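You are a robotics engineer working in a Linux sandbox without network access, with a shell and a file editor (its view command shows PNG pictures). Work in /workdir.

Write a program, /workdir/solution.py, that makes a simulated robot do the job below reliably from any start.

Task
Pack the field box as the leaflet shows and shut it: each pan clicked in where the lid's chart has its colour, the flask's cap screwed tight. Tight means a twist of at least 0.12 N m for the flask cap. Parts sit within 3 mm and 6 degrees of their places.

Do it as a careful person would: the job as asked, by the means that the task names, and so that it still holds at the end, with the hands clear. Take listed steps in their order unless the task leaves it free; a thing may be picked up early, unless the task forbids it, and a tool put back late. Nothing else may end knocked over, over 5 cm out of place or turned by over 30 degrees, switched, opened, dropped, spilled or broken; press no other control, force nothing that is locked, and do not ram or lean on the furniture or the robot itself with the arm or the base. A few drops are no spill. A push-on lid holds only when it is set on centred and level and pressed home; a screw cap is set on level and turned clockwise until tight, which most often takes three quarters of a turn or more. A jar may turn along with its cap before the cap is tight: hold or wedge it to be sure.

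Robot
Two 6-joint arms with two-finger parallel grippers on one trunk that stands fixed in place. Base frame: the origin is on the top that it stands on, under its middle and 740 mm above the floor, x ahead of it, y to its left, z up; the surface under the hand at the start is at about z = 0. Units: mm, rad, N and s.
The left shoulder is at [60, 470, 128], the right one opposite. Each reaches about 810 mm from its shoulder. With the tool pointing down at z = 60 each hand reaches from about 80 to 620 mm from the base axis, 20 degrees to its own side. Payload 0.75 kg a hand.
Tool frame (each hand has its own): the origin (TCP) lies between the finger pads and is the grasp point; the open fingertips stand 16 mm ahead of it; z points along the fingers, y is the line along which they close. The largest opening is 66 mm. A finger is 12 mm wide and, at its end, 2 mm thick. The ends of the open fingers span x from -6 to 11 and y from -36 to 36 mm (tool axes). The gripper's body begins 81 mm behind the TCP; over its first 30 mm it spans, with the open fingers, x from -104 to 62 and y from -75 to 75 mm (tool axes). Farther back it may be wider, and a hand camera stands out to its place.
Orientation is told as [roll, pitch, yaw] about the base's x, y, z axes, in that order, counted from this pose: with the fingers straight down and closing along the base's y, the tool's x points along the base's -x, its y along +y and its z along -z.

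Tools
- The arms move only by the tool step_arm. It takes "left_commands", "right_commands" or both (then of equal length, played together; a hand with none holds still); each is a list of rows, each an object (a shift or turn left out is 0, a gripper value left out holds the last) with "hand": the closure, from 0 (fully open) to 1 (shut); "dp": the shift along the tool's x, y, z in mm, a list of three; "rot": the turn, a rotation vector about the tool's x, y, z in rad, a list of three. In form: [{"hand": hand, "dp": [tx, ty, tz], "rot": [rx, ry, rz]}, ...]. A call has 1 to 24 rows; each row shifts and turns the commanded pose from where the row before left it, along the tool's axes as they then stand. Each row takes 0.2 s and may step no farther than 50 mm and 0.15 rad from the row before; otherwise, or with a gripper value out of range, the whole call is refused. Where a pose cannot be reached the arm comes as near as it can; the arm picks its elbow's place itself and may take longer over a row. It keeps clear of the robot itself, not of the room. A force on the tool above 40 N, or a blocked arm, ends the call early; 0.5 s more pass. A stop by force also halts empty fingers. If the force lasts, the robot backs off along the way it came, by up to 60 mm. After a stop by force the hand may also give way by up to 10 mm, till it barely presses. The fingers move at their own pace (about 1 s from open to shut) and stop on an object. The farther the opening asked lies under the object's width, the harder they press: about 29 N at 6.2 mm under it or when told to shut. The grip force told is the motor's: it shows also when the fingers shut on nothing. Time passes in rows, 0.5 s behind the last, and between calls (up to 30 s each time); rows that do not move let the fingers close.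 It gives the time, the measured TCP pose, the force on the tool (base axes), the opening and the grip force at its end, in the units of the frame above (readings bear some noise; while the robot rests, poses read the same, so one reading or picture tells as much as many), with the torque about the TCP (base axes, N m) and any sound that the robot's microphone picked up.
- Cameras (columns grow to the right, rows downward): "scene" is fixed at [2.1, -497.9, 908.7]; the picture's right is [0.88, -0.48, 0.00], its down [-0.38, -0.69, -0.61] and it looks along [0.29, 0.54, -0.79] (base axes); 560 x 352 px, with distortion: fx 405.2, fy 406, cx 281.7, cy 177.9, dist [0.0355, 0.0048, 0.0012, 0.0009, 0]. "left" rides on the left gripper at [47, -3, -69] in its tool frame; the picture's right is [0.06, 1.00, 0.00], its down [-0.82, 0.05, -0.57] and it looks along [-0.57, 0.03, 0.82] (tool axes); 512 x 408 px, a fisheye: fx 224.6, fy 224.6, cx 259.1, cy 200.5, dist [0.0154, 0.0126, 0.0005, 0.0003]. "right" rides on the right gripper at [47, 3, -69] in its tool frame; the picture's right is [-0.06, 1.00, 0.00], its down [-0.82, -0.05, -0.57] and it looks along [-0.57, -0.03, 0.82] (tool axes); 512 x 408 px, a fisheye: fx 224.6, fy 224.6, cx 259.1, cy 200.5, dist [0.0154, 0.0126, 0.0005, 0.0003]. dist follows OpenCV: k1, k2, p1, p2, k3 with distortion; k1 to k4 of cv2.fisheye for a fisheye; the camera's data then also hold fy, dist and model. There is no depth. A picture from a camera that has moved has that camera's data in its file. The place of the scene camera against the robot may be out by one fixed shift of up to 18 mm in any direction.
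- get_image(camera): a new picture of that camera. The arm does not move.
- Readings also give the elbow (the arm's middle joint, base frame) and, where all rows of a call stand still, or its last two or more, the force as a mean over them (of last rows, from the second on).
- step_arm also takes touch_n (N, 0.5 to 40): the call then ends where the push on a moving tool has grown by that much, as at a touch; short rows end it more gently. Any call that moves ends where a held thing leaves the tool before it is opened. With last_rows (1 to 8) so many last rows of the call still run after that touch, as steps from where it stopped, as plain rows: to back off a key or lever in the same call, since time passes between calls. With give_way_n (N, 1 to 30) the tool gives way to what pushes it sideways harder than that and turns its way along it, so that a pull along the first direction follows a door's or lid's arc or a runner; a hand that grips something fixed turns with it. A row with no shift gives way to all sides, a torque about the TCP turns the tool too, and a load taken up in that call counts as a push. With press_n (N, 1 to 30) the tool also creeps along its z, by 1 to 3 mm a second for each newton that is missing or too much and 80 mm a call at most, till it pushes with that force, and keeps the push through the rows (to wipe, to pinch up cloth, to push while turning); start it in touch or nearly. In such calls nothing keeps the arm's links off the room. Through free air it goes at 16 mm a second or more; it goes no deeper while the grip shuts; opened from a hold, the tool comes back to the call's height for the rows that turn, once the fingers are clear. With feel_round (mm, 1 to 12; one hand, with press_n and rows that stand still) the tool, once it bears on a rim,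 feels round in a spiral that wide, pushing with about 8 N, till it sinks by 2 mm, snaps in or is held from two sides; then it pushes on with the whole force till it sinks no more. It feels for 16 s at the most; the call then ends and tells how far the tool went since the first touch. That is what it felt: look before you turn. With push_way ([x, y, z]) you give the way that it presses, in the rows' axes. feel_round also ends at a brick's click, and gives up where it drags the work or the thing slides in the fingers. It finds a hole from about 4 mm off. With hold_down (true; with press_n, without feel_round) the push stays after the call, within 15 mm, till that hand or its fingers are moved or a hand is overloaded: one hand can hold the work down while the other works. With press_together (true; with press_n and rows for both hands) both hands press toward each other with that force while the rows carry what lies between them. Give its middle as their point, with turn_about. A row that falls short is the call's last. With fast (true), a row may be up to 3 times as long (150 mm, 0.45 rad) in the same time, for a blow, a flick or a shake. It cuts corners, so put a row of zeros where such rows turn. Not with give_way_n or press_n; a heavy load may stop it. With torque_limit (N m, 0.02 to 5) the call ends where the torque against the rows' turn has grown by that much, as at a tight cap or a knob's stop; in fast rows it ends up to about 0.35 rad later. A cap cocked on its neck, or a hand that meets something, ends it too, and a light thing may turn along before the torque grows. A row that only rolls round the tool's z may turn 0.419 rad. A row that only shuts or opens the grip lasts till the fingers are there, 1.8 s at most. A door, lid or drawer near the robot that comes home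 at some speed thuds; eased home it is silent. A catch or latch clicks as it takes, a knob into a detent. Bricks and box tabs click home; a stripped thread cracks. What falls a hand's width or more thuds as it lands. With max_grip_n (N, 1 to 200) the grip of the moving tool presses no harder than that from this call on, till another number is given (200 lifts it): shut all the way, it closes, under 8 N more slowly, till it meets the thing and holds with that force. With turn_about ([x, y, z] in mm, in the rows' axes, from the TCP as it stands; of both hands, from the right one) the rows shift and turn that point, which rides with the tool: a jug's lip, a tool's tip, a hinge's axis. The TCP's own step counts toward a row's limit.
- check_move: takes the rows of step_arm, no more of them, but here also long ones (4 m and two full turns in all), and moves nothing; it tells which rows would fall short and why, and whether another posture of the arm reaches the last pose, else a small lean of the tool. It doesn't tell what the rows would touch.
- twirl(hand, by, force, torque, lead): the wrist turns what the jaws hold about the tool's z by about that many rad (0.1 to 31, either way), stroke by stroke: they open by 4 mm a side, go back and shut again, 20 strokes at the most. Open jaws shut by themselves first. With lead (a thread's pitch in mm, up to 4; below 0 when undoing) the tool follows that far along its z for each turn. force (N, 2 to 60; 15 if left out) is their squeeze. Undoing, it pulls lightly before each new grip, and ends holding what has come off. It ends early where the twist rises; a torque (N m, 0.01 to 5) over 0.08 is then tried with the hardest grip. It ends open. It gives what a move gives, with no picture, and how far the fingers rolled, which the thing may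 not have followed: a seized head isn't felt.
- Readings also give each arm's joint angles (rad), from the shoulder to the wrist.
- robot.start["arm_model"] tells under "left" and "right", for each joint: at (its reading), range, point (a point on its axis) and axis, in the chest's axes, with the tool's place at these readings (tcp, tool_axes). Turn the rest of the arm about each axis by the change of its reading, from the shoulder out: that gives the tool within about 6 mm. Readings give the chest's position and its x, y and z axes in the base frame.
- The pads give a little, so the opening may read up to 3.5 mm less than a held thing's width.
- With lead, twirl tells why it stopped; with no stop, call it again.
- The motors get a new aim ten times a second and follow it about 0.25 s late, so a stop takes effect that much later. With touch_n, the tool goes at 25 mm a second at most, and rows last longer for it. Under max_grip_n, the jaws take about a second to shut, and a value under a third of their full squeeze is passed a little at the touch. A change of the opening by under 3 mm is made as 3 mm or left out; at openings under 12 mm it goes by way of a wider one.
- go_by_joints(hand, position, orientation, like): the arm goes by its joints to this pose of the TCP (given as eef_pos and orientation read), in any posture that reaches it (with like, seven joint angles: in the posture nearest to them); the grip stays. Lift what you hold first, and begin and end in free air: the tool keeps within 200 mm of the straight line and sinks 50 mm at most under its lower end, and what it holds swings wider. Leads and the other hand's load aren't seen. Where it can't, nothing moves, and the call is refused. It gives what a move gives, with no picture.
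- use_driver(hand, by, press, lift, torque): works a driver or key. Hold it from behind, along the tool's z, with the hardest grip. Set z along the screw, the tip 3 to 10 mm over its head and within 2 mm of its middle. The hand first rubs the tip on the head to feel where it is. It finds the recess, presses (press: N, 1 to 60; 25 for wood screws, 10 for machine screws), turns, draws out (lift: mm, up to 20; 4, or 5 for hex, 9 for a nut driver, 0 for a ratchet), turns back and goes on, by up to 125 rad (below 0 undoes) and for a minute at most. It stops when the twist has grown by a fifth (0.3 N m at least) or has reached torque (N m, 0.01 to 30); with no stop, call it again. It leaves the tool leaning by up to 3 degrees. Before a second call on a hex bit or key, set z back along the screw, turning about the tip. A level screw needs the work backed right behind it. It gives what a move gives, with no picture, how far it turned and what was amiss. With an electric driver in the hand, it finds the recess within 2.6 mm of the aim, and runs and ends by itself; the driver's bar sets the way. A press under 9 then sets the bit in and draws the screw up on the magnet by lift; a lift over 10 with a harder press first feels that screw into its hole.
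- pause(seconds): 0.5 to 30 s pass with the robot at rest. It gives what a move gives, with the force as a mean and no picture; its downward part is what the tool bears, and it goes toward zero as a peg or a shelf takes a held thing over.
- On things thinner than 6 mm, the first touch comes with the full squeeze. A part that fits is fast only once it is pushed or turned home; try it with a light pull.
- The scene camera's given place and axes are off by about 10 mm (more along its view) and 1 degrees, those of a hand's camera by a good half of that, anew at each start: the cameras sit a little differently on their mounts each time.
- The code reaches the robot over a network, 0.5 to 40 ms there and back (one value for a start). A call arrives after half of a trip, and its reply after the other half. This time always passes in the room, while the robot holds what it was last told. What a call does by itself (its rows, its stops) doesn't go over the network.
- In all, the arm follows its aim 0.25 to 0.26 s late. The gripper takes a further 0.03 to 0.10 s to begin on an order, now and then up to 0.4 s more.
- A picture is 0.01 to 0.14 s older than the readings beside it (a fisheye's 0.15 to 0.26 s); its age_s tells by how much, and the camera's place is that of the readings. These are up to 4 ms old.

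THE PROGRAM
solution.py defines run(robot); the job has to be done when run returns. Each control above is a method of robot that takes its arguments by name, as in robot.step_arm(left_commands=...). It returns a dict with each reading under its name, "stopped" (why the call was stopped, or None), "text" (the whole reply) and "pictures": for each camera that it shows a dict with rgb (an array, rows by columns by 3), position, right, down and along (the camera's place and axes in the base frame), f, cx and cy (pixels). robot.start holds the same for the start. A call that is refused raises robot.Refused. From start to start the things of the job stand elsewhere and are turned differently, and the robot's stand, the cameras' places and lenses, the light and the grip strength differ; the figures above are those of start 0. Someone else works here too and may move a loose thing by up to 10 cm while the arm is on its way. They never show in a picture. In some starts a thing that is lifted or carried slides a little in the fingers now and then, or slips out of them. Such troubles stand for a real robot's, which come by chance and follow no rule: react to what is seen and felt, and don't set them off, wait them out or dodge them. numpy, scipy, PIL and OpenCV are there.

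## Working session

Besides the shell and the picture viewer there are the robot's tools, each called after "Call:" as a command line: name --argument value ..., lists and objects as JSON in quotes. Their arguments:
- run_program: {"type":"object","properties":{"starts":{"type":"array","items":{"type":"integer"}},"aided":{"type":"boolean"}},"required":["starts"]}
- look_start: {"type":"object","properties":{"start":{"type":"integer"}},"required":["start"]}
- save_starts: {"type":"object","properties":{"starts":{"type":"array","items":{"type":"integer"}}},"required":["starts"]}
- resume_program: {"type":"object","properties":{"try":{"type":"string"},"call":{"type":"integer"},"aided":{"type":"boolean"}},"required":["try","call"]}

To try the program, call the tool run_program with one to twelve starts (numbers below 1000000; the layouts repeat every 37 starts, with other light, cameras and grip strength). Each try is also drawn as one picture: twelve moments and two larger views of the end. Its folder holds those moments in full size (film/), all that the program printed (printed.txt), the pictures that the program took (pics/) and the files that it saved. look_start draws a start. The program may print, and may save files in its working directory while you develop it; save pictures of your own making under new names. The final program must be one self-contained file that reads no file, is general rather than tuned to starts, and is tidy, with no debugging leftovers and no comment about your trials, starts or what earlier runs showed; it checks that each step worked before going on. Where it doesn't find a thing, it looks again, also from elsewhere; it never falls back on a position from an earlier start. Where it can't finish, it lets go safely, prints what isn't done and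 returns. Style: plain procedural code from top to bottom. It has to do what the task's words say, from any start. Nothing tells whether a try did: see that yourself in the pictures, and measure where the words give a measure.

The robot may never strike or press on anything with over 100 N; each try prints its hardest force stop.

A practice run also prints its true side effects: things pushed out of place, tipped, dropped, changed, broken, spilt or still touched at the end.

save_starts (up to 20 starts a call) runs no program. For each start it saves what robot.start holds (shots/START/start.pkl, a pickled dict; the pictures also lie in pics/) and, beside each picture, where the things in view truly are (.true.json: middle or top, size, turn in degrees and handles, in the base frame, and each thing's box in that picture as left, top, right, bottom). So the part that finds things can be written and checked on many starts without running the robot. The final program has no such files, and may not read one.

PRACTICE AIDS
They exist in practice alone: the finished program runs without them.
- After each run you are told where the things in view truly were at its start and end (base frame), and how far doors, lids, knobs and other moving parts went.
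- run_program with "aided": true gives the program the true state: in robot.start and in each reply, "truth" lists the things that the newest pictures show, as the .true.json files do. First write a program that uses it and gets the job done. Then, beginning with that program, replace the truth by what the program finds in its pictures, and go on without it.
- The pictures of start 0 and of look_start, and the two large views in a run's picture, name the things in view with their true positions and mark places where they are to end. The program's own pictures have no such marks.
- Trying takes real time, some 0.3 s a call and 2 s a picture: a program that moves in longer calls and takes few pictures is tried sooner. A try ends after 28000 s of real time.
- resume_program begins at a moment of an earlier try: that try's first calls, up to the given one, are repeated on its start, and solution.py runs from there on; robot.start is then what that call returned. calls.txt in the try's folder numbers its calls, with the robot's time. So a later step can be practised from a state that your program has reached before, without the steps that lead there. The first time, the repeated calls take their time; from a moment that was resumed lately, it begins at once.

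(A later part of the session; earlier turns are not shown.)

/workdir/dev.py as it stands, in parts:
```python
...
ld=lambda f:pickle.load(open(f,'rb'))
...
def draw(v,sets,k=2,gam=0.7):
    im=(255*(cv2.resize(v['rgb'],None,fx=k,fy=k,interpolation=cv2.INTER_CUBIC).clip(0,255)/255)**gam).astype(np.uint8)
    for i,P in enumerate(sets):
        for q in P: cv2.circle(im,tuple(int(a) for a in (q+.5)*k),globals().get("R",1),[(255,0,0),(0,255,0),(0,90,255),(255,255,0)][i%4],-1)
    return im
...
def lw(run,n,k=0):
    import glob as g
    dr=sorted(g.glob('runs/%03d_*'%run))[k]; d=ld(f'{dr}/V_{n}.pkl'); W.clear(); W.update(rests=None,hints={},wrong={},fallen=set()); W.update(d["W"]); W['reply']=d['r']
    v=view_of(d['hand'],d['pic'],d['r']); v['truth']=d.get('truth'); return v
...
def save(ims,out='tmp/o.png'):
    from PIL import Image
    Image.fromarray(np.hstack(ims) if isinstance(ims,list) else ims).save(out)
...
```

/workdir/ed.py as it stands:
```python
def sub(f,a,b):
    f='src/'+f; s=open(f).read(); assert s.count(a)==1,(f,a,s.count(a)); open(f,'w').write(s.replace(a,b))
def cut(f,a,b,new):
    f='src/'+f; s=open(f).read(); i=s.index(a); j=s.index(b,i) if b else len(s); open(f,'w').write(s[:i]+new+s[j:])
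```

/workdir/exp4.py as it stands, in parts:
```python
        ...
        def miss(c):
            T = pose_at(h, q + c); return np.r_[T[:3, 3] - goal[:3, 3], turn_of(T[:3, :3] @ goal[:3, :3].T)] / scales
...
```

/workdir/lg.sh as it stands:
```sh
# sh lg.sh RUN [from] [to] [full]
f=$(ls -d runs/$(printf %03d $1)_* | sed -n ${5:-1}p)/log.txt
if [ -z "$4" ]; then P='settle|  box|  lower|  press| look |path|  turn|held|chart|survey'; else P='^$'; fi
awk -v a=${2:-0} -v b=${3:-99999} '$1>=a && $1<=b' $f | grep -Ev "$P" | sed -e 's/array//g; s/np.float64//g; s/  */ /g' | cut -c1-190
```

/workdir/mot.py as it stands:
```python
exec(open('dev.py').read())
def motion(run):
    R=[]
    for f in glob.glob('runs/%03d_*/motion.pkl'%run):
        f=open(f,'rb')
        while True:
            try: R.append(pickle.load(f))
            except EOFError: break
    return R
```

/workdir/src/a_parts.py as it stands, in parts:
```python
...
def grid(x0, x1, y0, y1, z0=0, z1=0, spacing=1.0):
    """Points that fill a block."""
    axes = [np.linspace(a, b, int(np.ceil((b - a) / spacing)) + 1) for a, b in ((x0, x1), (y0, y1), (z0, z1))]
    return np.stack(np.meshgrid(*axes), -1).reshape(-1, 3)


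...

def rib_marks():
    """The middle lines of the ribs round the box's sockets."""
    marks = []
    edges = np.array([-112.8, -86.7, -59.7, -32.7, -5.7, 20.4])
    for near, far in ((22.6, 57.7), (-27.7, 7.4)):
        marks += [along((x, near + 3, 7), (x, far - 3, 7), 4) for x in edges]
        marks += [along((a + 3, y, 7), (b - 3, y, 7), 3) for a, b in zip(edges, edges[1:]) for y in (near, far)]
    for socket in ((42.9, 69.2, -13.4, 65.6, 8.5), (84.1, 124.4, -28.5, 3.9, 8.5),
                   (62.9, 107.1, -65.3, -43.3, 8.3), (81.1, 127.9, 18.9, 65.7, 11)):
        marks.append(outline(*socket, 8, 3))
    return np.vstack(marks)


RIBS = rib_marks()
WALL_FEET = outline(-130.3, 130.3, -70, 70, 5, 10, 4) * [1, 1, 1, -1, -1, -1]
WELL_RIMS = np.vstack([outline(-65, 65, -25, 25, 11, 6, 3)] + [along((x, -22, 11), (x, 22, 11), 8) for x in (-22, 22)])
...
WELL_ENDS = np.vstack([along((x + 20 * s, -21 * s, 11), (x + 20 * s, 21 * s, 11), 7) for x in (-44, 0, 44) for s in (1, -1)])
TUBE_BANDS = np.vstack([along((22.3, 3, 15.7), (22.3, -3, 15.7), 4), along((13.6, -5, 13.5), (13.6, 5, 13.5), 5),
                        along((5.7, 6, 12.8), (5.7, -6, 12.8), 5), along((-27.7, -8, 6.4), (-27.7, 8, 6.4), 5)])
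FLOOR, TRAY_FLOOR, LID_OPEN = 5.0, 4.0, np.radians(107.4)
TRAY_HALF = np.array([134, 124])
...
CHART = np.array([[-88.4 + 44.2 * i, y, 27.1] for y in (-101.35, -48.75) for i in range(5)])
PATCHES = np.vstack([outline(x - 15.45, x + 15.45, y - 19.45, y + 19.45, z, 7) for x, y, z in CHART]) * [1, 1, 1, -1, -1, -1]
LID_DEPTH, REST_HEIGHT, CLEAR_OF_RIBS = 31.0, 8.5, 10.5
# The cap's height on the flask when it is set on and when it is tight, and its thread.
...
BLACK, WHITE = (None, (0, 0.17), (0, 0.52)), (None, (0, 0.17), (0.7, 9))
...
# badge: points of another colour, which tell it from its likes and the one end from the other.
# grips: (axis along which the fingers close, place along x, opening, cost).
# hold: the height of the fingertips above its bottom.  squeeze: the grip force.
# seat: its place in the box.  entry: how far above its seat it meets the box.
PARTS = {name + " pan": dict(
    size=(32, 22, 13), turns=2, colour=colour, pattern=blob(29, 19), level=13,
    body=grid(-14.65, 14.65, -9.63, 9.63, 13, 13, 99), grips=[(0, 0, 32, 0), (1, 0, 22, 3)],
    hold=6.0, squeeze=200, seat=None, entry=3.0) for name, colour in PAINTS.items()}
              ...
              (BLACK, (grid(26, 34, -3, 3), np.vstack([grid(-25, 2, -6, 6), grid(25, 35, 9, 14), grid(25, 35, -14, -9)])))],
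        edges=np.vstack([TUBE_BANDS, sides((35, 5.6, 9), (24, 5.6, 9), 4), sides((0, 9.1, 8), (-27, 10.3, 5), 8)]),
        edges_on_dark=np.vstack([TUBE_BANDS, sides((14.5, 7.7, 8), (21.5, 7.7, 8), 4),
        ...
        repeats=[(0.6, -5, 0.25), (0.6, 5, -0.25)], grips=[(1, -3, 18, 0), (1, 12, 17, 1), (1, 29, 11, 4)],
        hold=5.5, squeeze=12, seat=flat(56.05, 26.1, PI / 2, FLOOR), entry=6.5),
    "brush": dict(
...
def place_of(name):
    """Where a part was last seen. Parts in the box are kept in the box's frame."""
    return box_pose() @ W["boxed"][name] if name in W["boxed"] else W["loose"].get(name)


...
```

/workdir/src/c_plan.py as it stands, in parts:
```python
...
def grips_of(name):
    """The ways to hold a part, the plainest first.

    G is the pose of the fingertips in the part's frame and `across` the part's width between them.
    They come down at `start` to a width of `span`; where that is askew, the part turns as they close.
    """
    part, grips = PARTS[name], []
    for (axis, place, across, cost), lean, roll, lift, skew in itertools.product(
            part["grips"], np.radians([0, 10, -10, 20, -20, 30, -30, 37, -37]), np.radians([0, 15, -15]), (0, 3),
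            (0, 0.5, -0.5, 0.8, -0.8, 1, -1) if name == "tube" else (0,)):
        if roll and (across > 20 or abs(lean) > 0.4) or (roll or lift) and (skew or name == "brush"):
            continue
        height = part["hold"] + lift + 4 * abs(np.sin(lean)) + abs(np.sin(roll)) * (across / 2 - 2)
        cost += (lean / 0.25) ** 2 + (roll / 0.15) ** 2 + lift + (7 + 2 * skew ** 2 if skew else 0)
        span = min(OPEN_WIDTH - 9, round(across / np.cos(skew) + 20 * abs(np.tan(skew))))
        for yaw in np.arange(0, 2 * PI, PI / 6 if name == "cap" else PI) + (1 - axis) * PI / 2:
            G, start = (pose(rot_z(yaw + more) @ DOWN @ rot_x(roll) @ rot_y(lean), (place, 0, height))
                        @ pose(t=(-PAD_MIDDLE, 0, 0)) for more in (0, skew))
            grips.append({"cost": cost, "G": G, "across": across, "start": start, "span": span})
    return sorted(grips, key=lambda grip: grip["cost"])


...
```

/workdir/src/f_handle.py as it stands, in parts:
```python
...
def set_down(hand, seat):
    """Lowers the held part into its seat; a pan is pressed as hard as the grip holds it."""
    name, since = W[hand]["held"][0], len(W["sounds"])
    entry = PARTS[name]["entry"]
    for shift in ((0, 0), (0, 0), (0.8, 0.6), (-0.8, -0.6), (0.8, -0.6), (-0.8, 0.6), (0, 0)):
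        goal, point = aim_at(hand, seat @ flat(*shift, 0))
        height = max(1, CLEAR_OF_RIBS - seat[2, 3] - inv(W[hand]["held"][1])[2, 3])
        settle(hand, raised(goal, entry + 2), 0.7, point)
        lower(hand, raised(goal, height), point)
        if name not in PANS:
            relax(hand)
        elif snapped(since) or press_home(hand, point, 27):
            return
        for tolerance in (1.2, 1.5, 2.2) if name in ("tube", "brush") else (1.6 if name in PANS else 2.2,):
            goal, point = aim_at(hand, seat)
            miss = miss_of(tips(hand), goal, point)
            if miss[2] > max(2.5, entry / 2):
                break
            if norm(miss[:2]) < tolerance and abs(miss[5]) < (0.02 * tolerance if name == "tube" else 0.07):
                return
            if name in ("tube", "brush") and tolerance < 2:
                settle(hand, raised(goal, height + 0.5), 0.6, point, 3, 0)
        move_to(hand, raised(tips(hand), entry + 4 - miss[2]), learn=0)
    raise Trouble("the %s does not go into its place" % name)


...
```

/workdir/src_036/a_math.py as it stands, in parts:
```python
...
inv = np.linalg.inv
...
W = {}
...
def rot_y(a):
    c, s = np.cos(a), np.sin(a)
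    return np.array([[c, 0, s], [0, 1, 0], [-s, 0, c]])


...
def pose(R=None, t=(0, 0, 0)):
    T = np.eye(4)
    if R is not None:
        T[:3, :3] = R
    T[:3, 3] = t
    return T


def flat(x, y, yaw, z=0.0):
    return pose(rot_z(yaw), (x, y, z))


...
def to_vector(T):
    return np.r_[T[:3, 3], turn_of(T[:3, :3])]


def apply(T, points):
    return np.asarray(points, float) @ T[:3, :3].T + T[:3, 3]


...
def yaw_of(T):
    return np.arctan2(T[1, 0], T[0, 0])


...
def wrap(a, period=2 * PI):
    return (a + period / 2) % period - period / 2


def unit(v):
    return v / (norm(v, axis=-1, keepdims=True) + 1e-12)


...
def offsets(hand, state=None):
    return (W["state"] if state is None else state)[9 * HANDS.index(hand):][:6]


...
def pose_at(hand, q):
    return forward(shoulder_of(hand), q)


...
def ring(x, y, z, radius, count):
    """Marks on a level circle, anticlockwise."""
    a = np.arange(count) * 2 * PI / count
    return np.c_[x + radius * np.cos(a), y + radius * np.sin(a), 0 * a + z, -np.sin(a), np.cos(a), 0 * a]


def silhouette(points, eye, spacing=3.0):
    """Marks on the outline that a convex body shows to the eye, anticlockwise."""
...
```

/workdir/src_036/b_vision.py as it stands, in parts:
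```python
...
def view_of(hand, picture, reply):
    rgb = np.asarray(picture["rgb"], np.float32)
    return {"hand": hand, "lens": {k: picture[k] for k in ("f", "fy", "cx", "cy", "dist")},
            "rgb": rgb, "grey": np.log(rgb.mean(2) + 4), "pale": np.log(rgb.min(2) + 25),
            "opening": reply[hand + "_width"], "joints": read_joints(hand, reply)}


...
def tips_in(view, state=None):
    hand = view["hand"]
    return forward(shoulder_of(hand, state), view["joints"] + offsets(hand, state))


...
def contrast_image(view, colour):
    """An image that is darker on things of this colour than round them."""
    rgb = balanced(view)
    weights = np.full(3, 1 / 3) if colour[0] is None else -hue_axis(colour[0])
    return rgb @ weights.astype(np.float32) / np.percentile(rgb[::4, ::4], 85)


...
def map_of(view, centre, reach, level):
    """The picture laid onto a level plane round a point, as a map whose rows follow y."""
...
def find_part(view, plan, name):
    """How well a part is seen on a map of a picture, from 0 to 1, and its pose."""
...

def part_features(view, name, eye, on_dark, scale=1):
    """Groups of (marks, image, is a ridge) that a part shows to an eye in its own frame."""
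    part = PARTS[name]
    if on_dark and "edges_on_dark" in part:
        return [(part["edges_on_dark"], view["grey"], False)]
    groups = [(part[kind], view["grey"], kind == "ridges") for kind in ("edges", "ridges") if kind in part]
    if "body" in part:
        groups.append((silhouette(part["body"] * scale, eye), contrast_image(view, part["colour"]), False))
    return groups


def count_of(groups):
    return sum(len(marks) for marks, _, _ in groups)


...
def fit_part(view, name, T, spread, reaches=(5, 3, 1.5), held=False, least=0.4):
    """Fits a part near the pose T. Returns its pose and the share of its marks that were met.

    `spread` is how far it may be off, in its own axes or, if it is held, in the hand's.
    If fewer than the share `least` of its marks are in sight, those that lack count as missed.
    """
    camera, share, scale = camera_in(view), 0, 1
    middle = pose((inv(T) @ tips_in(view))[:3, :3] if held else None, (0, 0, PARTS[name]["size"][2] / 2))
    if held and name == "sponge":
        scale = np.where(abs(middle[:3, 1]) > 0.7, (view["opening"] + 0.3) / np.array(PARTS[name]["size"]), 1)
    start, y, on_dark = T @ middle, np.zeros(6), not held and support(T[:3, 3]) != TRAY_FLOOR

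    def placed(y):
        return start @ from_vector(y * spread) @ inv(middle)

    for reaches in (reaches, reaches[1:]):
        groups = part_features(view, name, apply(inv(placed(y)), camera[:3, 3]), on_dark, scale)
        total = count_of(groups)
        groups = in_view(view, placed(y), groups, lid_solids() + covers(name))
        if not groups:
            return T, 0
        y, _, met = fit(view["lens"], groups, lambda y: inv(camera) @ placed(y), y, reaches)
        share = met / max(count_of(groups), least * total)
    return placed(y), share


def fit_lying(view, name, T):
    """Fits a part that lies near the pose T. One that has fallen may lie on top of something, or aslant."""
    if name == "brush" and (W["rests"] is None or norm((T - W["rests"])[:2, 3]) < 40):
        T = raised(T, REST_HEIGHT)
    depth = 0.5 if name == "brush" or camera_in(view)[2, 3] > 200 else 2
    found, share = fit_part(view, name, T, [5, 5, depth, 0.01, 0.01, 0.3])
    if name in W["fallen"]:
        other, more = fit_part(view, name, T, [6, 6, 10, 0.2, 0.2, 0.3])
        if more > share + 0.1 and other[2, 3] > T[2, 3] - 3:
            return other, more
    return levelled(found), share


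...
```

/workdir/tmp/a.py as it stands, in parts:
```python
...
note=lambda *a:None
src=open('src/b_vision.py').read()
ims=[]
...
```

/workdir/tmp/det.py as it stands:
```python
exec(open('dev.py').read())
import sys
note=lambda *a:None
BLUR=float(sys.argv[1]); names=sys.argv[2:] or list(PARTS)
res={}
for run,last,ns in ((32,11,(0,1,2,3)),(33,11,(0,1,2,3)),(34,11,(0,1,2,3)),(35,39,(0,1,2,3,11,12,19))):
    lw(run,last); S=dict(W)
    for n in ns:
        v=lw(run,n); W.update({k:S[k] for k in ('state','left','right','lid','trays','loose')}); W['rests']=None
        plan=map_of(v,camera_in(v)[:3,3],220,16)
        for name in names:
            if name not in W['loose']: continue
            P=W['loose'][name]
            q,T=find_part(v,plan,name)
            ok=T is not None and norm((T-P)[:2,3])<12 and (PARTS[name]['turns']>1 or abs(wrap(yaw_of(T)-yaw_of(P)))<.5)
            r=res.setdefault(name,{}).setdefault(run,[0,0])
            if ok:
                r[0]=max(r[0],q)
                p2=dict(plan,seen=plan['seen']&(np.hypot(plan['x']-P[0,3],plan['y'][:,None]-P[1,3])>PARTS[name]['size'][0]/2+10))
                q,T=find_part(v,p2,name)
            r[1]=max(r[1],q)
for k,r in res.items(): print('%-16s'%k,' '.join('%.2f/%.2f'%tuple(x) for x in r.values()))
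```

```bash
cd /workdir; cat > tmp/e.py <<'E'
from ed import *
cut('a_parts.py','TUBE_BANDS = ','FLOOR, TRAY_FLOOR','''TUBE = [tube_ring(*size) for size in ((-28, 10.65, 2.4), (5.9, 8.8, 5.8), (13.8, 7.85, 5.9),
                                      (22.6, 6.6, 6.6), (22.6, 5.5, 5.5), (35.5, 5.5, 5.5))]
''')
sub('a_parts.py','''def rib_marks():''','''def tube_ring(x, width, height):
    """Marks round the tube, which lies with its cap a little up."""
    points = apply(pose(rot_y(-0.12), (0, 0, 6.2)), ring(0, 0, 0, 1, 24)[:, [2, 0, 1]] * [0, width, height] + [x, 0, 0])
    return np.c_[points, unit(np.roll(points, -1, 0) - np.roll(points, 1, 0))]


def rib_marks():''')
cut('a_parts.py','        edges=np.vstack([TUBE_BANDS','        hold=5.5, squeeze=12','''        repeats=[(0.6, -5, 0.25), (0.6, 5, -0.25)], grips=[(1, 0, 18, 0), (1, 12, 16, 1), (1, 29, 11, 4)],
        askew=[(1, 9, 17, 7 + 2 * skew ** 2, skew) for skew in (0.5, -0.5, 0.8, -0.8, 1, -1)],
''')
sub('a_parts.py','hold=5.5, squeeze=12','hold=2.5, squeeze=12')
sub('a_parts.py','31.0, 8.5, 10.5','31.0, 8.5, 10.0')
sub('a_parts.py','''# grips: (axis along which the fingers close, place along x, opening, cost).
''','''# grips: (axis along which the fingers close, place along x, opening, cost).
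# askew: further grips, with the angle by which they turn the part as they close.
''')
sub('c_plan.py','''    for (axis, place, across, cost), lean, roll, lift, skew in itertools.product(
            part["grips"], np.radians([0, 10, -10, 20, -20, 30, -30, 37, -37]), np.radians([0, 15, -15]), (0, 3),
            (0, 0.5, -0.5, 0.8, -0.8, 1, -1) if name == "tube" else (0,)):
        if roll and (across > 20 or abs(lean) > 0.4) or (roll or lift) and (skew or name == "brush"):''',
'''    for (axis, place, across, cost, skew), lean, roll, lift in itertools.product(
            [(*grip, 0) for grip in part["grips"]] + part.get("askew", []),
            np.radians([0, 10, -10, 20, -20, 30, -30, 37, -37]), np.radians([0, 15, -15]), (0, 3)):
        if roll and (across > 20 or abs(lean) > 0.4) or (roll or lift) and (skew or name == "brush"):''')
sub('c_plan.py',''' + lift + (7 + 2 * skew ** 2 if skew else 0)''',''' + lift * (2 if name == "tube" else 1)''')
cut('b_vision.py','def part_features','def count_of','''def tube_features(eye, on_dark):
    """Marks on the tube's rings and flanks, as far as they show to an eye in its own frame."""
    def arc(marks, least):
        middle = marks[:, :3].mean(0)
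        return marks[unit(marks[:, :3] - middle) @ unit((eye - middle) * [0, 1, 1]) > least]

    def flanks(a, b, spacing):
        marks = silhouette(np.vstack([a, b])[:, :3], eye, spacing)
        return marks[(abs(marks[:, 3]) > 0.9) & (abs(marks[:, :1] - [a[0, 0], b[0, 0]]).min(1) > 1)]

    tail, body_end, band_end, shoulder, cap_foot, cap_top = TUBE
    return np.vstack([arc(body_end, 0.5), arc(band_end, 0.5) * BACKWARD,
                      arc(cap_foot, 0.6) if eye[0] > cap_foot[0, 0] else arc(shoulder, 0.8),
                      flanks(tail, body_end, 3) * BACKWARD if on_dark else flanks(body_end, band_end, 1.5)]
                     + [flanks(cap_foot, cap_top, 2.2)] * int(eye[0] > -10))


def part_features(view, name, eye, on_dark, scale=1):
    """Groups of (marks, image, is a ridge) that a part shows to an eye in its own frame."""
    part = PARTS[name]
    if name == "tube":
        return [(tube_features(eye, on_dark), view["grey"], False)]
    groups = [(part[kind], view["grey"], kind == "ridges") for kind in ("edges", "ridges") if kind in part]
    if "body" in part:
        groups.append((silhouette(part["body"] * scale, eye), contrast_image(view, part["colour"]), False))
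    return groups


''')
sub('b_vision.py','np.zeros(6), not held and support','np.zeros(6), held or support')
sub('a_parts.py','RIBS = rib_marks()','BACKWARD = np.array([1, 1, 1, -1, -1, -1])\nRIBS = rib_marks()')
sub('a_parts.py','10, 4) * [1, 1, 1, -1, -1, -1]','10, 4) * BACKWARD')
sub('a_parts.py','in CHART]) * [1, 1, 1, -1, -1, -1]','in CHART]) * BACKWARD')
sub('f_handle.py','if miss[2] > max(2.5, entry / 2):','if miss[2] - height > max(1.5, entry / 2 - 1):')
sub('b_vision.py','''    if name in W["fallen"]:
        other''','''    if name in W["fallen"] and share < 0.8:
        other''')
E
python tmp/e.py; python tmp/det.py 1.0 tube; cat > tmp/t.py <<'E'
import dev
from dev import *
dev.note=lambda *a:None
def lf(f):
    d=ld(f); W.clear(); W.update(rests=None,hints={},wrong={},fallen=set()); W.update(d["W"]); W['reply']=d['r']
    v=view_of(d['hand'],d['pic'],d['r']); v['truth']=d.get('truth'); return v
for d in ld('tmp/tubeD.pkl'):
    v=lf(d['f']); t=d['t']; tag=d['f'][5:8]+' '+d['f'].split('_')[-1][:-4]
    if tag[:3]=='021': continue
    if d['kind']=='loose':
        T=W['loose']['tube']; q,F=find_part(v,map_of(v,T[:3,3],71,15),'tube')
        print(tag,'L %.2f'%q,'dyaw %.1f z %.1f'%(np.degrees(wrap(yaw_of(F)-np.radians(t['yaw']+90))),F[2,3]),end=' | ')
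    elif d['kind']=='boxed':
        F,s=fit_part(v,'tube',d['box']@W['seats']['tube'],[2,2,1,.02,.02,.1],(4,2,1)); F=inv(d['box'])@F; b=d['tb'][0]
        print(tag,'B %.2f'%s,F[:2,3]-apply(inv(flat(*b['centre'][:2],np.radians(b['yaw']))),t['centre'])[:2],'%.1f'%np.degrees(wrap(yaw_of(F)-np.radians(t['yaw']+90-b['yaw']))),end=' | ')
    else:
        H=W[v['hand']]['held'][1]; F,s=fit_part(v,'tube',tips_in(v)@H,[3,.8,1.5,.02,.005,.03],(4,2,1),True,.1)
        print(tag,'H %.2f'%s,to_vector(inv(tips_in(v)@H)@F)[[0,1,2,5]]*[1,1,1,57],end=' | ')
E
python tmp/t.py
```

```text
tube             1.00/0.74 1.00/0.63 1.00/0.76
032 100 H 1.00 [-0.18  0.05 -2.28 -0.14] | 032 102 H 1.00 [-0.44  0.09 -3.08 -0.5 ] | 032 147 H 1.00 [ 0.87  0.1   0.13 -0.3 ] | 032 149 B 1.00 [0.08 0.81] 0.1 | 032 151 B 1.00 [-0.86  1.55] 0.2 | 032 173 B 0.88 [-0.09  0.82] 0.2 | 032 174 B 0.81 [-0.2   0.86] 0.3 | 032 175 B 1.00 [-0.09  1.02] 0.2 | 032 179 B 0.48 [0.67 1.02] 5.3 | 032 180 B 0.80 [0.55 0.78] 4.9 | 032 96 L 1.00 dyaw 0.7 z 4.6 | 033 251 L 0.99 dyaw 2.0 z 2.7 | 033 254 H 1.00 [-1.05 -0.81 -1.15  0.5 ] | 033 255 H 1.00 [-3.13 -1.23 -3.24  1.03] | 033 256 B 0.91 [-0.22  0.01] 0.8 | 033 266 B 0.88 [-0.13  2.78] -1.4 | 033 267 B 0.75 [-0.09  2.84] -1.4 | 034 113 B 1.00 [ 0.44 -0.71] -0.4 | 034 114 B 1.00 [ 0.48 -1.09] 0.2 | 034 93 L 1.00 dyaw -0.4 z 5.0 | 034 96 H 1.00 [ 0.38 -0.18 -0.11  0.29] | 034 98 B 0.96 [ 0.19 -0.2 ] -0.7 | 035 131 L 0.99 dyaw 0.9 z 2.6 | 035 134 H 0.84 [-0.32 -0.66 -1.51 -0.71] | 035 136 B 0.70 [-0.53  0.24] -1.8 | 035 67 L 1.00 dyaw 0.9 z 4.5 | 035 78 L 0.94 dyaw -2.3 z 3.6 | 035 83 L 1.00 dyaw 0.8 z 4.0 | 036 105 L 0.90 dyaw 4.7 z 2.5 | 036 43 L 1.00 dyaw 3.2 z 4.6 | 036 103 L 1.00 dyaw 1.0 z 4.1 | 036 108 H 1.00 [-2.06  0.69  1.96 -0.53] | 036 111 H 0.94 [-2.44 -1.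    1.42  0.87] | 036 114 B 1.00 [-0.02 -2.6 ] -179.6 | 036 124 B 0.97 [ 0.59 -1.49] 179.1 | 036 125 B 0.97 [ 0.64 -1.89] 179.1 | 036 126 B 0.94 [ 0.61 -1.9 ] 178.9 | 036 127 B 1.00 [ 0.49 -1.23] 179.5 | 036 28 L 0.97 dyaw -3.8 z 4.3 | 036 55 L 0.91 dyaw -0.4 z 4.7 | 037 108 L 0.98 dyaw 2.4 z 4.9 | 037 111 L 0.99 dyaw 2.8 z 5.3 | 037 112 L 0.97 dyaw 1.7 z 5.2 | 037 114 L 0.90 dyaw 2.4 z 5.9 | 037 117 L 0.89 dyaw 1.2 z 4.8 | 037 120 H 1.00 [ 0.4  -0.12  0.98  0.21] | 037 122 B 1.00 [0.05 0.96] -1.1 | 
```

```bash
cd /workdir; for b in "grid(8, 12, -4, 4, 12.5, 12.5), (-147, (0.1, 0.5), (0.15, 0.65))" "grid(25, 33, -2, 2, 14.5, 14.5), BLACK" "grid(-22, 2, -5, 5, 10, 10, 2), (None, (0, 0.17), (0.55, 9))"; do sed "s/^res={}/res={}; PARTS['tube']['badge']=($b)/" tmp/det.py > tmp/det2.py; python tmp/det2.py 1.0 tube; done
```

```text
tube             1.00/0.74 1.00/0.59 1.00/0.76
tube             1.00/0.55 1.00/0.63 1.00/0.58
tube             1.00/0.74 1.00/0.63 1.00/0.76
```

```bash
cd /workdir; cat > tmp/e.py <<'E'
from ed import *
sub('a_parts.py','''        repeats=[(0.6, -5, 0.25), (0.6, 5, -0.25)], grips=[(1, 0''','''        repeats=[(0.6, -5, 0.25), (0.6, 5, -0.25)], badge=(grid(25, 33, -2, 2, 14.5, 14.5), BLACK),
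        grips=[(1, 0''')
sub('a_parts.py','seat=flat(56.05, 26.1,','seat=flat(56.05, 26.6,')
E
python tmp/e.py; f=runs/036_start28/log.txt; a=$(grep -n "===== flask" $f | cut -d: -f1); b=$(grep -n "===== sponge" $f | cut -d: -f1); sed -n "${a},${b}p" $f | grep -Ev "settle|  box| look |path|held" | sed -e 's/array//g; s/np.float64//g; s/  */ /g' | cut -c1-150 | head -90
```

```text
 454.6 ===== flask
 454.6 plan flask 7.74 7.74 ('right', 33) [-0. -3.03 7.75 -1.93 -1.93 -0.52] None
 470.6 seen flask 0.96 (([2.51, 0.34, 1.53]), (0.0)) ([353.0, -139.0, 18.0], -90.0, 0, [4.0, 31.0], ([-98.8 , 211.37, 18. ]))
 475.5 closed 40.70 33.00
 488.0 hover [-1.15 -1.24 10.13 -0.72 0.29 -0.08] [ 0.16 -3.54 8.06] ([124.0, -9.0, 29.0], 10.0, 1, [15.0, 43.0], ([104.15, 43.58, 29. ]))
 493.1 lower [ 0.36 0.97 5.49 -0.09 -0.52 0.14] [-1.49 -6.32 2.89]
 494.3 lower [ 0.46 0.97 5.39 -0.09 -0.52 0.14] [-1.09 -7.61 8.2 ]
 495.2 hover [ 0.96 -0.78 6.38 -0.69 -0.06 0.14] [ 0.17 -3.45 7.87] ([124.0, -7.0, 25.0], 10.0, 1, [11.0, 39.0], ([103.8 , 41.61, 25. ]))
 496.5 hover [ 2.38 -1.41 10.87 -0.63 -0.16 0.34] [ 0.14 -3.55 8.08] ([124.0, -6.0, 30.0], 10.0, 1, [16.0, 44.0], ([103.63, 40.62, 30. ]))
 500.8 lower [ 0.46 1.11 6.6 0.42 0.35 -0.14] [-0.34 -0.67 0.82]
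 501.9 lower [ 0.47 0.8 4.87 0.38 0.63 -0.14] [-0.8 -3.53 4.73]
 502.8 hover [ 0.86 -0.83 6.41 0.19 -0.64 -0.24] [ 0.15 -3.44 7.79] ([124.0, -7.0, 25.0], 10.0, 2, [11.0, 39.0], ([103.8 , 41.61, 25. ]))
 504.0 hover [ 0.77 -2.29 10.53 0.15 -0.56 -0.34] [ 0.15 -3.53 8.03] ([125.0, -6.0, 31.0], 10.0, 2, [16.0, 45.0], ([102.64, 40.8 , 31. ]))
 507.3 lower [-0.07 0.11 4.31 -0.06 0.15 0.12] [-1.01 -5.97 4.88]
 508.4 lower [ 0.13 0.09 4.31 -0.06 0.15 0.24] [-1.07 -8. 9.77]
 509.4 hover [ 0.89 0.04 6.16 -0.17 -0.02 0.09] [ 0.16 -3.47 7.85] ([123.0, -7.0, 25.0], 10.0, 1, [11.0, 39.0], ([104.79, 41.43, 25. ]))
 510.7 hover [ 1.82 -0.04 11.11 -0.16 -0.02 0.12] [ 0.14 -3.53 8.04] ([124.0, -7.0, 30.0], 10.0, 1, [16.0, 44.0], ([103.8 , 41.61, 30. ]))
 517.7 lower [ 1.89 1.85 5.56 0.22 -0.31 -0.21] [2.6 5.61 1.08]
 518.8 lower [ 0.29 2.09 5.21 0.33 0.29 -0.1 ] [ 0. -0.26 2.52]
 520.0 lower [-0.58 -0.47 -1.08 -0.43 0.74 0.31] [-1.89 -3.66 1.49]
 520.9 hover [-0.36 -0.44 0.56 0.18 0.43 0.12] [ 0.19 -3.37 7.93] ([124.0, -9.0, 20.0], 10.0, 2, [5.0, 34.0], ([103.98, 42.59, 20. ]))
 525.4 after flask 1.00 [ 0.32 -0.3 -0.04 -0.47 0.07 -0.28] ([123.0, -9.0, 19.0], 10.0, 0, [5.0, 32.0], ([104.96, 42.42, 19. ]))
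 525.4 ===== cap
 525.4 plan cap 0.66 0.66 ('right', 20) [ 2.99 -1.72 3.59 -0.77 -2.87 -0.07] None
 547.2 seen cap 1.00 (([ 2.68, -0.2 , 0.08]), (0.0)) None
 552.3 closed 35.70 33.00
 563.8 hover [ 1.25 0.14 11.43 1.08 -1.02 -0.1 ] [ 1.9 -0.96 3.33] None
 567.1 lower [-0.14 -1.13 1.91 0.57 -0.49 0.14] [-0.06 2.92 2.15]
 568.3 lower [-0.13 -1.04 -0.19 0.57 -0.49 0.13] [1.29 2.46 7.67]
 569.2 hover [-1.26 -0.42 1.62 -0.44 -1.21 0.13] [ 1.8 -0.96 3.37] None
 575.4 after cap 0.95 [-0.56 -0.16 1.83 0.07 0.02 -1.07] None
 575.4 strokes ((12.099551486634935), 'left', (0.3490658503988659)) [350. 340. 330. 320. 310. 300.]
 588.2 cap 0.86 [-0.06 -0.13 2.27 0.16 0.18 0. ] [218.62 51.46 3.32] ([124.0, -9.0, 19.0], 10.0, 0, [5.0, 32.0], ([102.99, 42.77, 19. ]))
 590.6 cap 1.00 [-0.24 0.11 1.5 -0.01 -0.23 -0. ] [218.98 51.68 3.32] ([124.0, -9.0, 19.0], 10.0, 0, [5.0, 32.0], ([102.99, 42.77, 19. ]))
 594.7 closed 35.30
 596.0 turn 1 340.00 0.03 [-2.62 7.34 0.54] [ 1.1 -1.13 -0.01 0.02 0.33 0.18]
 597.3 turn 2 330.00 0.09 [-2.38 5.98 0.11] [ 1.17 -2.21 0.05 -0.11 0.08 0.39]
 598.7 turn 3 320.00 0.09 [-2.33 4.97 -0.16] [ 1.12 -2.13 -0.23 -0.53 0.11 0.06]
 600.0 turn 4 310.00 0.10 [-2.08 7.12 1.05] [ 1.26 -2.46 -0.71 -0.18 -0.04 0.02]
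 601.3 turn 5 300.00 0.08 [-2.19 5.98 -0.18] [ 0.68 -2.25 -0.8 -0.27 -0.02 -0.02]
 605.9 cap 0.19 [-0.09 -0.4 0.18 -0.01 0.02 -0. ] [219.52 52.07 3.32] ([126.0, -4.0, 26.0], 11.0, 17, [5.0, 48.0], ([101.31, 39. , 26. ]))
 605.9 TROUBLE cap the cap cannot be made out on the flask
 609.6 strokes ((10.670980058063506), 'left', (0.3490658503988659)) [350. 340. 330. 320. 310. 300. 290.]
 613.2 cap 0.85 [ 0.91 0.09 1.97 0.27 -0.08 -0. ] [219.49 52.27 3.32] ([124.0, -7.0, 19.0], 10.0, 0, [5.0, 32.0], ([103.8 , 41.61, 19. ]))
 616.5 cap 1.00 [-0.03 0.27 1.64 -0. -0.22 -0. ] [219.6 52.47 3.31] ([124.0, -7.0, 19.0], 10.0, 0, [5.0, 32.0], ([103.8 , 41.61, 19. ]))
 620.4 closed 35.30
 621.7 turn 1 340.00 0.09 [-2.12 6.05 1.55] [ 0.55 -0.04 -0.52 -0.03 0.26 0.46]
 623.0 turn 2 330.00 0.08 [-2.17 5.5 1.12] [ 0.68 -0.4 -0.45 -0.05 0.41 0.26]
 624.4 turn 3 320.00 0.09 [-2.92 4.45 -0.07] [ 1.12 -0.11 -0.68 0.2 0.02 0.03]
 625.7 turn 4 310.00 0.07 [-1.8 5.36 0.25] [ 0.68 -0.14 -0.74 0.14 -0.25 0.01]
 627.0 turn 5 300.00 0.04 [-2.11 7.47 1.74] [ 0.68 -0.18 -0.81 0.2 -0.08 -0.05]
 628.4 turn 6 290.00 0.08 [-1.56 6.76 1.2 ] [ 0.65 -0.35 -1.05 0.02 -0.01 0.27]
 633.4 cap 1.00 [-0.47 -0.27 1.69 -0.02 -0.14 -0. ] [219.78 52.56 3.31] ([124.0, -7.0, 19.0], 9.0, 0, [5.0, 32.0], ([103.8 , 41.61, 19. ]))
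 635.5 closed 35.70
 636.9 turn 7 340.00 0.06 [-2.09 8.12 2.35] [-0.12 -0.24 -0.25 0.22 0.2 0.59]
 638.2 turn 8 330.00 0.05 [-2.34 6.63 1.3 ] [-0.11 -0.04 -0.45 -0.25 0.25 0.52]
 639.6 turn 9 320.00 0.09 [-2.39 6.82 1.97] [-0.32 -0.1 -0.39 0.17 0. 0.16]
 640.9 turn 10 310.00 0.06 [-2.08 5.13 0.5 ] [-0.13 0.15 -0.54 -0.12 -0.22 -0.08]
 642.2 turn 11 300.00 0.09 [-1.71 5.8 0.66] [ 0.15 -0.11 -0.63 0.05 -0. 0.17]
 643.5 turn 12 290.00 0.11 [-2.04 6.5 0.17] [-0.04 -0.03 -0.57 0.17 -0.03 -0.11]
 648.6 cap 1.00 [-0.12 -0.4 1.51 -0.02 -0.1 0. ] [219.85 52.55 3.31] ([124.0, -8.0, 19.0], 10.0, 0, [5.0, 32.0], ([103.98, 42.59, 19. ]))
 652.2 closed 35.30
 653.5 turn 13 340.00 0.01 [-2.24 7.37 3.07] [-0.61 -0.03 -0.34 0.11 0.41 0.62]
 654.8 turn 14 330.00 0.08 [-2.13 7.35 1.42] [-0.76 0.22 -0.39 0.28 0.5 0.5 ]
 656.2 turn 15 320.00 0.07 [-2.86 6.64 0.04] [-0.73 0.38 -0.51 0.43 0.06 0.19]
 657.5 turn 16 310.00 0.06 [-2.56 7.02 1.07] [-0.52 0.58 -0.63 0.39 0.23 0.12]
 658.8 turn 17 300.00 0.07 [-1.98 8.45 1.48] [-0.72 0.63 -0.7 0.38 0.32 -0.05]
 660.2 turn 18 290.00 0.08 [-1.45 6.27 0.01] [-0.64 0.79 -0.97 0.26 -0.05 0.04]
 665.2 cap 1.00 [-0.52 0.55 1.59 -0. -0.1 -0. ] [219.94 52.51 3.31] ([123.0, -8.0, 19.0], 10.0, 0, [5.0, 32.0], ([104.96, 42.42, 19. ]))
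 666.9 closed 35.30
 668.2 turn 19 340.00 0.10 [-1.6 5.26 0.18] [ 0.43 0.07 -0.27 0. 0.29 0.65]
 669.5 turn 20 330.00 0.11 [-1.75 6.3 0.22] [ 0.39 -0.14 -0.44 0.34 0.41 0.48]
 670.9 turn 21 320.00 0.05 [-2.11 5.57 0.36] [ 0.38 0.38 -0.5 -0.03 0.34 0.55]
 672.2 turn 22 310.00 0.07 [-1.32 7.4 1.69] [ 0.09 0.03 -0.47 0.49 0.26 0.05]
 673.5 turn 23 300.00 0.06 [-1.24 6.1 1.01] [-0.29 0.36 -0.75 0.12 0.17 0.13]
 674.9 turn 24 290.00 0.07 [-1.35 6.37 0.02] [-0.35 0.52 -0.82 -0.02 -0.04 0.22]
 679.9 cap 1.00 [ 0.13 0.11 1.48 -0.09 -0.1 0. ] [220.02 52.53 3.31] ([123.0, -8.0, 19.0], 10.0, 0, [5.0, 32.0], ([104.96, 42.42, 19. ]))
 681.6 closed 35.70
 682.9 turn 25 340.00 0.09 [-1.57 5.79 0.85] [ 0.13 0.17 -0.22 0.13 0.17 0.81]
 684.3 turn 26 330.00 0.06 [-1.67 6.77 1.5 ] [-0.31 0.01 -0.44 -0. 0.42 0.38]
 685.6 turn 27 320.00 0.06 [-2. 5.91 1.84] [-0.59 0.03 -0.54 0.03 0.36 0.28]
 686.9 turn 28 310.00 0.08 [-2. 7.31 1.1 ] [-0.36 0.12 -0.4 0.5 0.25 0.15]
 688.3 turn 29 300.00 0.05 [-1.97 7.35 0.65] [-0.74 0.55 -0.69 0.28 0.19 0.4 ]
 689.6 turn 30 290.00 0.08 [-1.77 7.77 0.32] [-0.66 0.87 -0.83 0.21 0.18 0.24]
 694.6 cap 1.00 [ 0.02 0.14 1.47 -0.05 -0.1 0. ] [220.15 52.46 3.31] ([123.0, -8.0, 19.0], 10.0, 0, [5.0, 32.0], ([104.96, 42.42, 19. ]))
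 696.8 closed 35.30
 698.1 turn 31 340.00 0.10 [-2.04 5.46 0.33] [ 0.52 -0.1 -0.2 -0.07 0.2 0.67]
 699.5 turn 32 330.00 -0.03 [-1.63 6.19 -0.2 ] [ 0.05 -0.49 -0.38 0.23 0.3 0.22]
 700.8 turn 33 320.00 0.07 [-1.72 5.1 0.03] [ 0.34 -0.04 -0.14 -0.11 0.28 0.16]
 702.1 turn 34 310.00 0.05 [-2.16 6.54 0.73] [ 0.27 -0.11 -0.61 0.24 0.17 0.24]
```

```bash
cd /workdir; sed -i 's/^def motion(run):/def motion(run,k=0):/; s/for f in glob.glob(.runs\/%03d_\*\/motion.pkl.%run):/for f in sorted(glob.glob("runs\/%03d_*\/motion.pkl"%run))[k:k+1]:/' mot.py; cat > tmp/t.py <<'E'
exec(open('mot.py').read())
n=[int(l.split()[2]) for l in open('runs/036_start28/log.txt') if l.split()[1]=='look' and 600<float(l.split()[0])<607][0]
v=lw(36,n,1); cap=place_of('cap'); print(n,cap[:3,3],v['opening'])
for r in motion(36,1):
    if 599<r['t0']<610 or 627<r['t0']<634:
        h=r['hand']; f=lambda q:to_vector(inv(cap)@pose_at(h,q+offsets(h))@pose(t=(3.5,0,0)))[:3]
        print(r['t0'],r['t1'],r['who'][:3],f(r['q0']),f(r['q1']),'aims',[f(a).round(0) for a in r['aims']][-3:],r['force'],r['stopped'])
save(draw(v,[]))
E
python tmp/t.py
```

```text
85 [123.76  -9.02  27.08] 45.6
600.0 601.3 ['move_through', 'move_to', 'turn_cap'] [-2.18 -2.79  4.14] [-2.19 -2.18  4.05] aims [array([-9., -2., 11.]), array([-8., -1., 11.])] [-2.19  5.98 -0.18] None
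601.3 602.3 ['relax', 'screw_cap', 'attempt'] [-2.19 -2.18  4.05] [-2.39 -2.22  4.16] aims [array([-8., -3., 13.])] [-1.5  5.8 -1. ] None
603.2 605.9 ['move_through', 'screw_cap', 'attempt'] [-3.33 -3.04  4.04] [-4.72  1.79  6.5 ] aims [array([-5.,  2., 16.]), array([-4.,  2., 16.]), array([-4.,  2., 16.])] [ 1.5 -9.6  1.5] None
607.0 607.7 ['move_through', 'move_to', 'back_off'] [-4.49  1.77  6.7 ] [-4.02 -0.01 19.44] aims [array([-11.,  -3.,  39.])] [ 0.  -1.  -2.9] None
607.7 608.8 ['move_through', 'move_to', 'back_off'] [-4.02 -0.01 19.44] [  5.2  -31.38  48.33] aims [array([ -4., -19.,  53.]), array([  2., -32.,  69.])] [ 0.  -0.8 -2.9] None
628.4 629.3 ['relax', 'screw_cap', 'attempt'] [2.59 0.86 3.93] [2.5  0.73 3.93] aims [array([-2.,  1., 16.])] [ 1.9 -4.4  3.5] None
630.2 633.4 ['move_through', 'screw_cap', 'attempt'] [2.19 0.4  3.53] [4.13 1.39 5.55] aims [array([-1.,  3., 21.]), array([-1.,  3., 21.]), array([-1.,  3., 21.])] [ 1.4 -4.9 -1.2] None
633.4 634.6 ['move_through', 'nudge', 'settle'] [4.13 1.39 5.55] [2.3  0.85 4.89] aims [array([-3.,  1., 10.])] [-1.4  2.2  1. ] None
```

View /workdir/tmp/o.png

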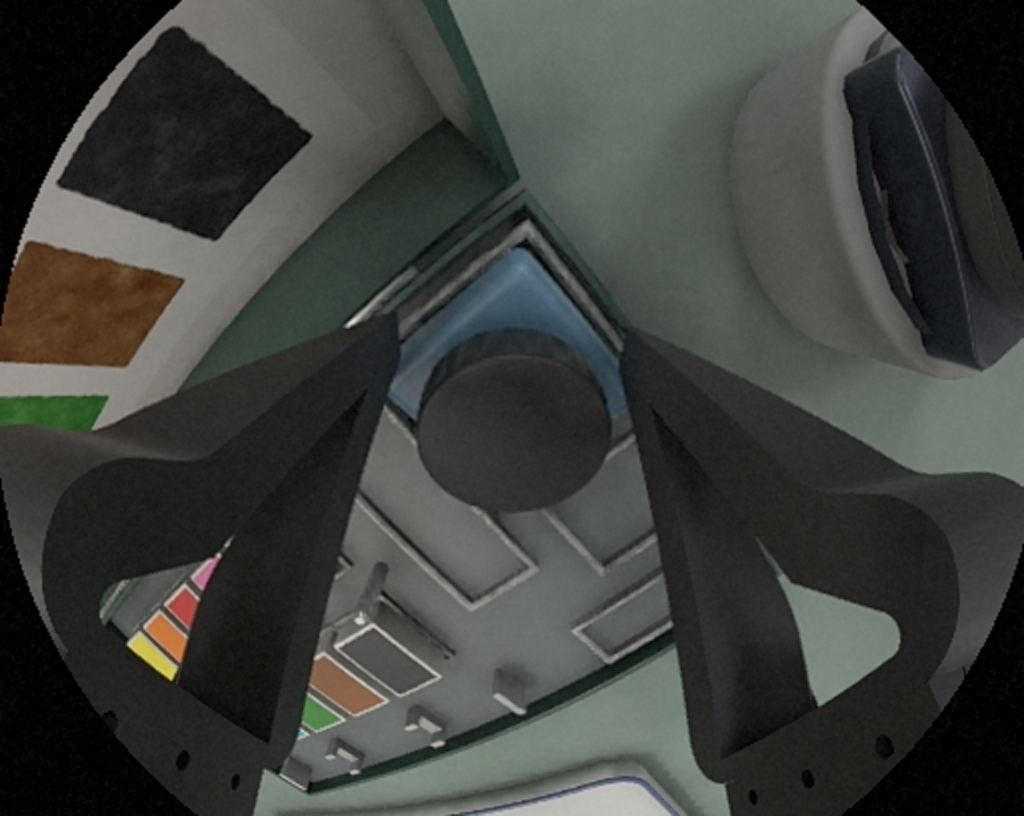

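```bash
cd /workdir; sh lg.sh 36 650 694 1 1 | grep -v "held\|path\|look" | cut -c1-150
```

```text
 651.0 settle [ 4.89 -3.27 13.23 0.03 0.19 -0.62] [ -4.82 -8.51 -15.25] [ 2.1 12.85 5.97]
 652.0 settle [ 2.77 -2.68 -2.95 -0.87 0.54 -0.34] [ -2.41 -10.99 -13.87] [ 3.6 11.3 5.97]
 652.9 settle [ 0.07 0.22 -2.41 -0.55 0.17 0.14] [ -2.69 -11.97 -15.2 ] [ 3.43 11.92 5.97]
 653.8 settle [ 0.06 0.22 -2.11 -0.54 0.17 0.14] [ -2.69 -13.55 -15.2 ] [ 3.43 12.9 5.97]
 653.8 box 102 111 [ 0.27 0.7 0.73 -0.68 -0.13 0.22] None
 653.8 hover [ 1.29 0.44 8.16 -0.82 0.25 -0.38] [ 0.04 -3.26 8.76] ([356.0, 84.0, 27.0], -86.0, 1, [13.0, 41.0], ([105.24, 42.76, 27. ]))
 653.8 settle [ 1.27 0.53 -0.34 -0.84 0.19 -0.38] [ -2.69 -13.55 -15.2 ] [ 3.43 12.9 5.97]
 655.0 settle [ 0.25 -0.32 -2.14 -0.44 0.22 -0.28] [ -2.69 -17.16 -10.4 ] [ 3.43 15.16 8.97]
 656.1 settle [-1.69 -1.44 -1.6 -0.58 0.56 0.26] [ -2.69 -17.35 -11.75] [ 3.43 15.28 8.97]
 657.0 settle [ 1.55 1.78 0.59 0.2 -0.22 -0.01] [ -2.69 -18.36 -9.64] [ 3.43 15.91 8.97]
 658.0 settle [-0.12 -0.77 0.41 -0.31 0.21 0.13] [ -2.69 -17.07 -11.47] [ 3.43 15.91 8.97]
 658.9 settle [ 0.37 0.37 1.12 -0.36 -0.33 0.18] [ -2.91 -17.07 -9.36] [ 3.29 15.91 8.97]
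 660.0 lower [ 1.23 2.52 5.48 -0.29 -0.04 -0.12] [-4.12 -7.55 2.2 ]
 661.2 lower [ 1.24 2.9 5.25 0.56 -0.45 0.01] [3.75 7.64 3.83]
 662.3 lower [ 0.88 1.67 5.17 0.44 -0.21 0.34] [-0.28 -0.45 6.35]
 663.2 box 141 154 [ 0.25 0.12 0.36 -0.38 0.05 0.09] None
 663.2 hover [ 0.89 1.72 6.56 0.68 -0.18 0.56] [-0.07 -3.28 8.62] ([356.0, 84.0, 25.0], -86.0, 1, [12.0, 39.0], ([105.24, 42.76, 25. ]))
 664.3 box 107 115 [-0.14 0.27 0.42 -0.71 0.26 0.16] None
 664.3 hover [ 1.15 2.16 11.14 0.79 -0. 0.65] [ 0.03 -3.3 8.66] ([356.0, 85.0, 30.0], -86.0, 1, [16.0, 44.0], ([105.31, 43.76, 30. ]))
 664.3 settle [1. 2.25 2.63 0.79 0.06 0.64] [ -2.91 -17.07 -9.36] [ 3.29 15.91 8.97]
 665.5 settle [ 0.56 -0.39 -0.31 0.02 0.65 0.16] [ -2.91 -18. -7.93] [ 3.29 15.33 8.97]
 666.7 lower [ 2.63 -0.05 5.84 -0.11 0.65 -0.4 ] [-4.75 -8.24 3.65]
 667.8 lower [ 3.66 1.56 5.68 0.74 -0.7 0.04] [5.8 8.55 3.07]
 668.9 lower [3.22 1.02 6.07 1.01 0.03 0.05] [-1.89 -3.68 4.54]
 670.1 lower [ 2.8 0.57 5.44 0.17 -0.66 0.41] [-2.36 -6.09 6.02]
 671.2 lower [ 2.81 0.68 5.59 0.1 -0.11 -0.01] [-3.17 -6.63 8.39]
 672.1 box 142 154 [ 0.12 -0.26 0.55 -0.27 -0.31 -0.1 ] None
 672.1 hover [ 2.58 0.58 6.61 -0.07 -0.24 0.08] [ 0.06 -3.28 8.67] ([358.0, 84.0, 26.0], -86.0, 0, [12.0, 39.0], ([107.23, 42.62, 26. ]))
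 673.3 box 105 112 [-0.13 0.07 0.43 -0.13 0.03 0.33] None
 673.3 hover [ 2.38 -1.01 10.65 -0.3 -0.33 -0.03] [-0.05 -3.27 8.62] ([358.0, 83.0, 30.0], -86.0, 0, [16.0, 43.0], ([107.16, 41.63, 30. ]))
 673.3 settle [ 2.45 -0.82 2.15 -0.27 -0.35 -0.03] [ -2.91 -18. -7.93] [ 3.29 15.33 8.97]
 674.5 settle [-0.52 -1.31 0.54 -0.42 0.5 0.16] [ -2.91 -17.46 -7.93] [ 3.29 15.67 8.97]
 675.4 settle [ 1.54 -0.15 0.43 -0.37 -0.17 -0.43] [ -2.15 -17.46 -7.93] [ 3.77 15.67 8.97]
 676.6 settle [-0.9 0.06 0.67 -0.17 0.32 0.07] [ -2.15 -17.46 -9.5 ] [ 3.77 15.67 8.97]
 677.5 settle [-0.58 0.26 0.86 -0.17 0.26 0.05] [ -2.15 -17.46 -8.49] [ 3.77 15.67 8.97]
 678.7 lower [ 1.46 1.95 6.7 0.17 -0.2 0.14] [-0.02 0.44 1.48]
 679.8 lower [ 1.79 1.77 5.55 -0.07 -0.06 0.05] [-4.7 -7.86 3.2 ]
 680.9 lower [ 1.1 1.1 5.53 0.29 -0.19 0.22] [5.64 9.45 2.78]
 682.1 lower [1.15 1.01 5.84 0.54 0.11 0.02] [-2.32 -3.43 6.72]
 683.0 box 142 157 [-0.04 -0.1 0.38 -0.04 0. 0.05] None
 683.0 hover [3.4 1.75 7.87 0.8 0.12 0.08] [ 0.06 -3.29 8.55] ([359.0, 85.0, 27.0], -86.0, 1, [13.0, 41.0], ([108.3 , 43.55, 27. ]))
 684.2 box 147 159 [ 0.1 0.19 0.04 0.14 -0.2 -0.32] None
 684.2 hover [ 5.25 3.13 10.15 0.88 -0.06 0.32] [ 0.01 -3.28 8.54] ([359.0, 85.0, 29.0], -86.0, 1, [15.0, 43.0], ([108.3 , 43.55, 29. ]))
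 684.2 settle [5.01 3.51 1.65 0.88 0. 0.32] [ -2.15 -17.46 -8.49] [ 3.77 15.67 8.97]
 685.4 settle [ 0.89 2.13 -1.92 0.17 -0.15 -0.14] [ -2.63 -21.03 -4.55] [ 3.46 17.9 11.43]
 686.3 settle [ 1.37 -0.42 -0.8 -0.5 -0.23 0.02] [ -2.63 -22.52 -2.43] [ 3.46 18.7 11.43]
 687.3 settle [-0.06 0.81 -0.79 -0.18 -0.03 0.06] [ -2.63 -22.52 -3.98] [ 3.46 18.7 11.43]
 688.2 settle [ 0.29 -1.37 -0.79 -0.31 0.76 0.18] [ -1.82 -22.52 -2.35] [ 2.96 18.7 11.43]
 689.1 settle [ 1.85 0.4 0.4 0.24 0.39 -0.05] [ -1.82 -21.68 -3.29] [ 2.96 18.7 11.43]
 690.0 settle [ 0.27 -0.59 -0.65 -0.28 0.39 -0.01] [ -1.5 -21.68 -3.29] [ 3.16 18.7 11.43]
 691.2 lower [ 0.43 0.67 2.2 -0.12 0.46 -0.03] [-0.85 -0.88 1.27]
 692.3 lower [ 0.38 0.17 -1.07 -0.41 0.53 0.01] [-3.72 -5.75 1.83]
 693.2 box 128 144 [ 0.13 -0.01 -0.07 -0.1 -0.1 -0.1 ] None
 693.2 hover [-0.59 -0.66 -0.12 -0.49 0.14 -0.11] [ 0.06 -3.2 8.87] ([355.0, 82.0, 19.0], -86.0, 1, [5.0, 33.0], ([104.1 , 40.84, 19. ]))
```

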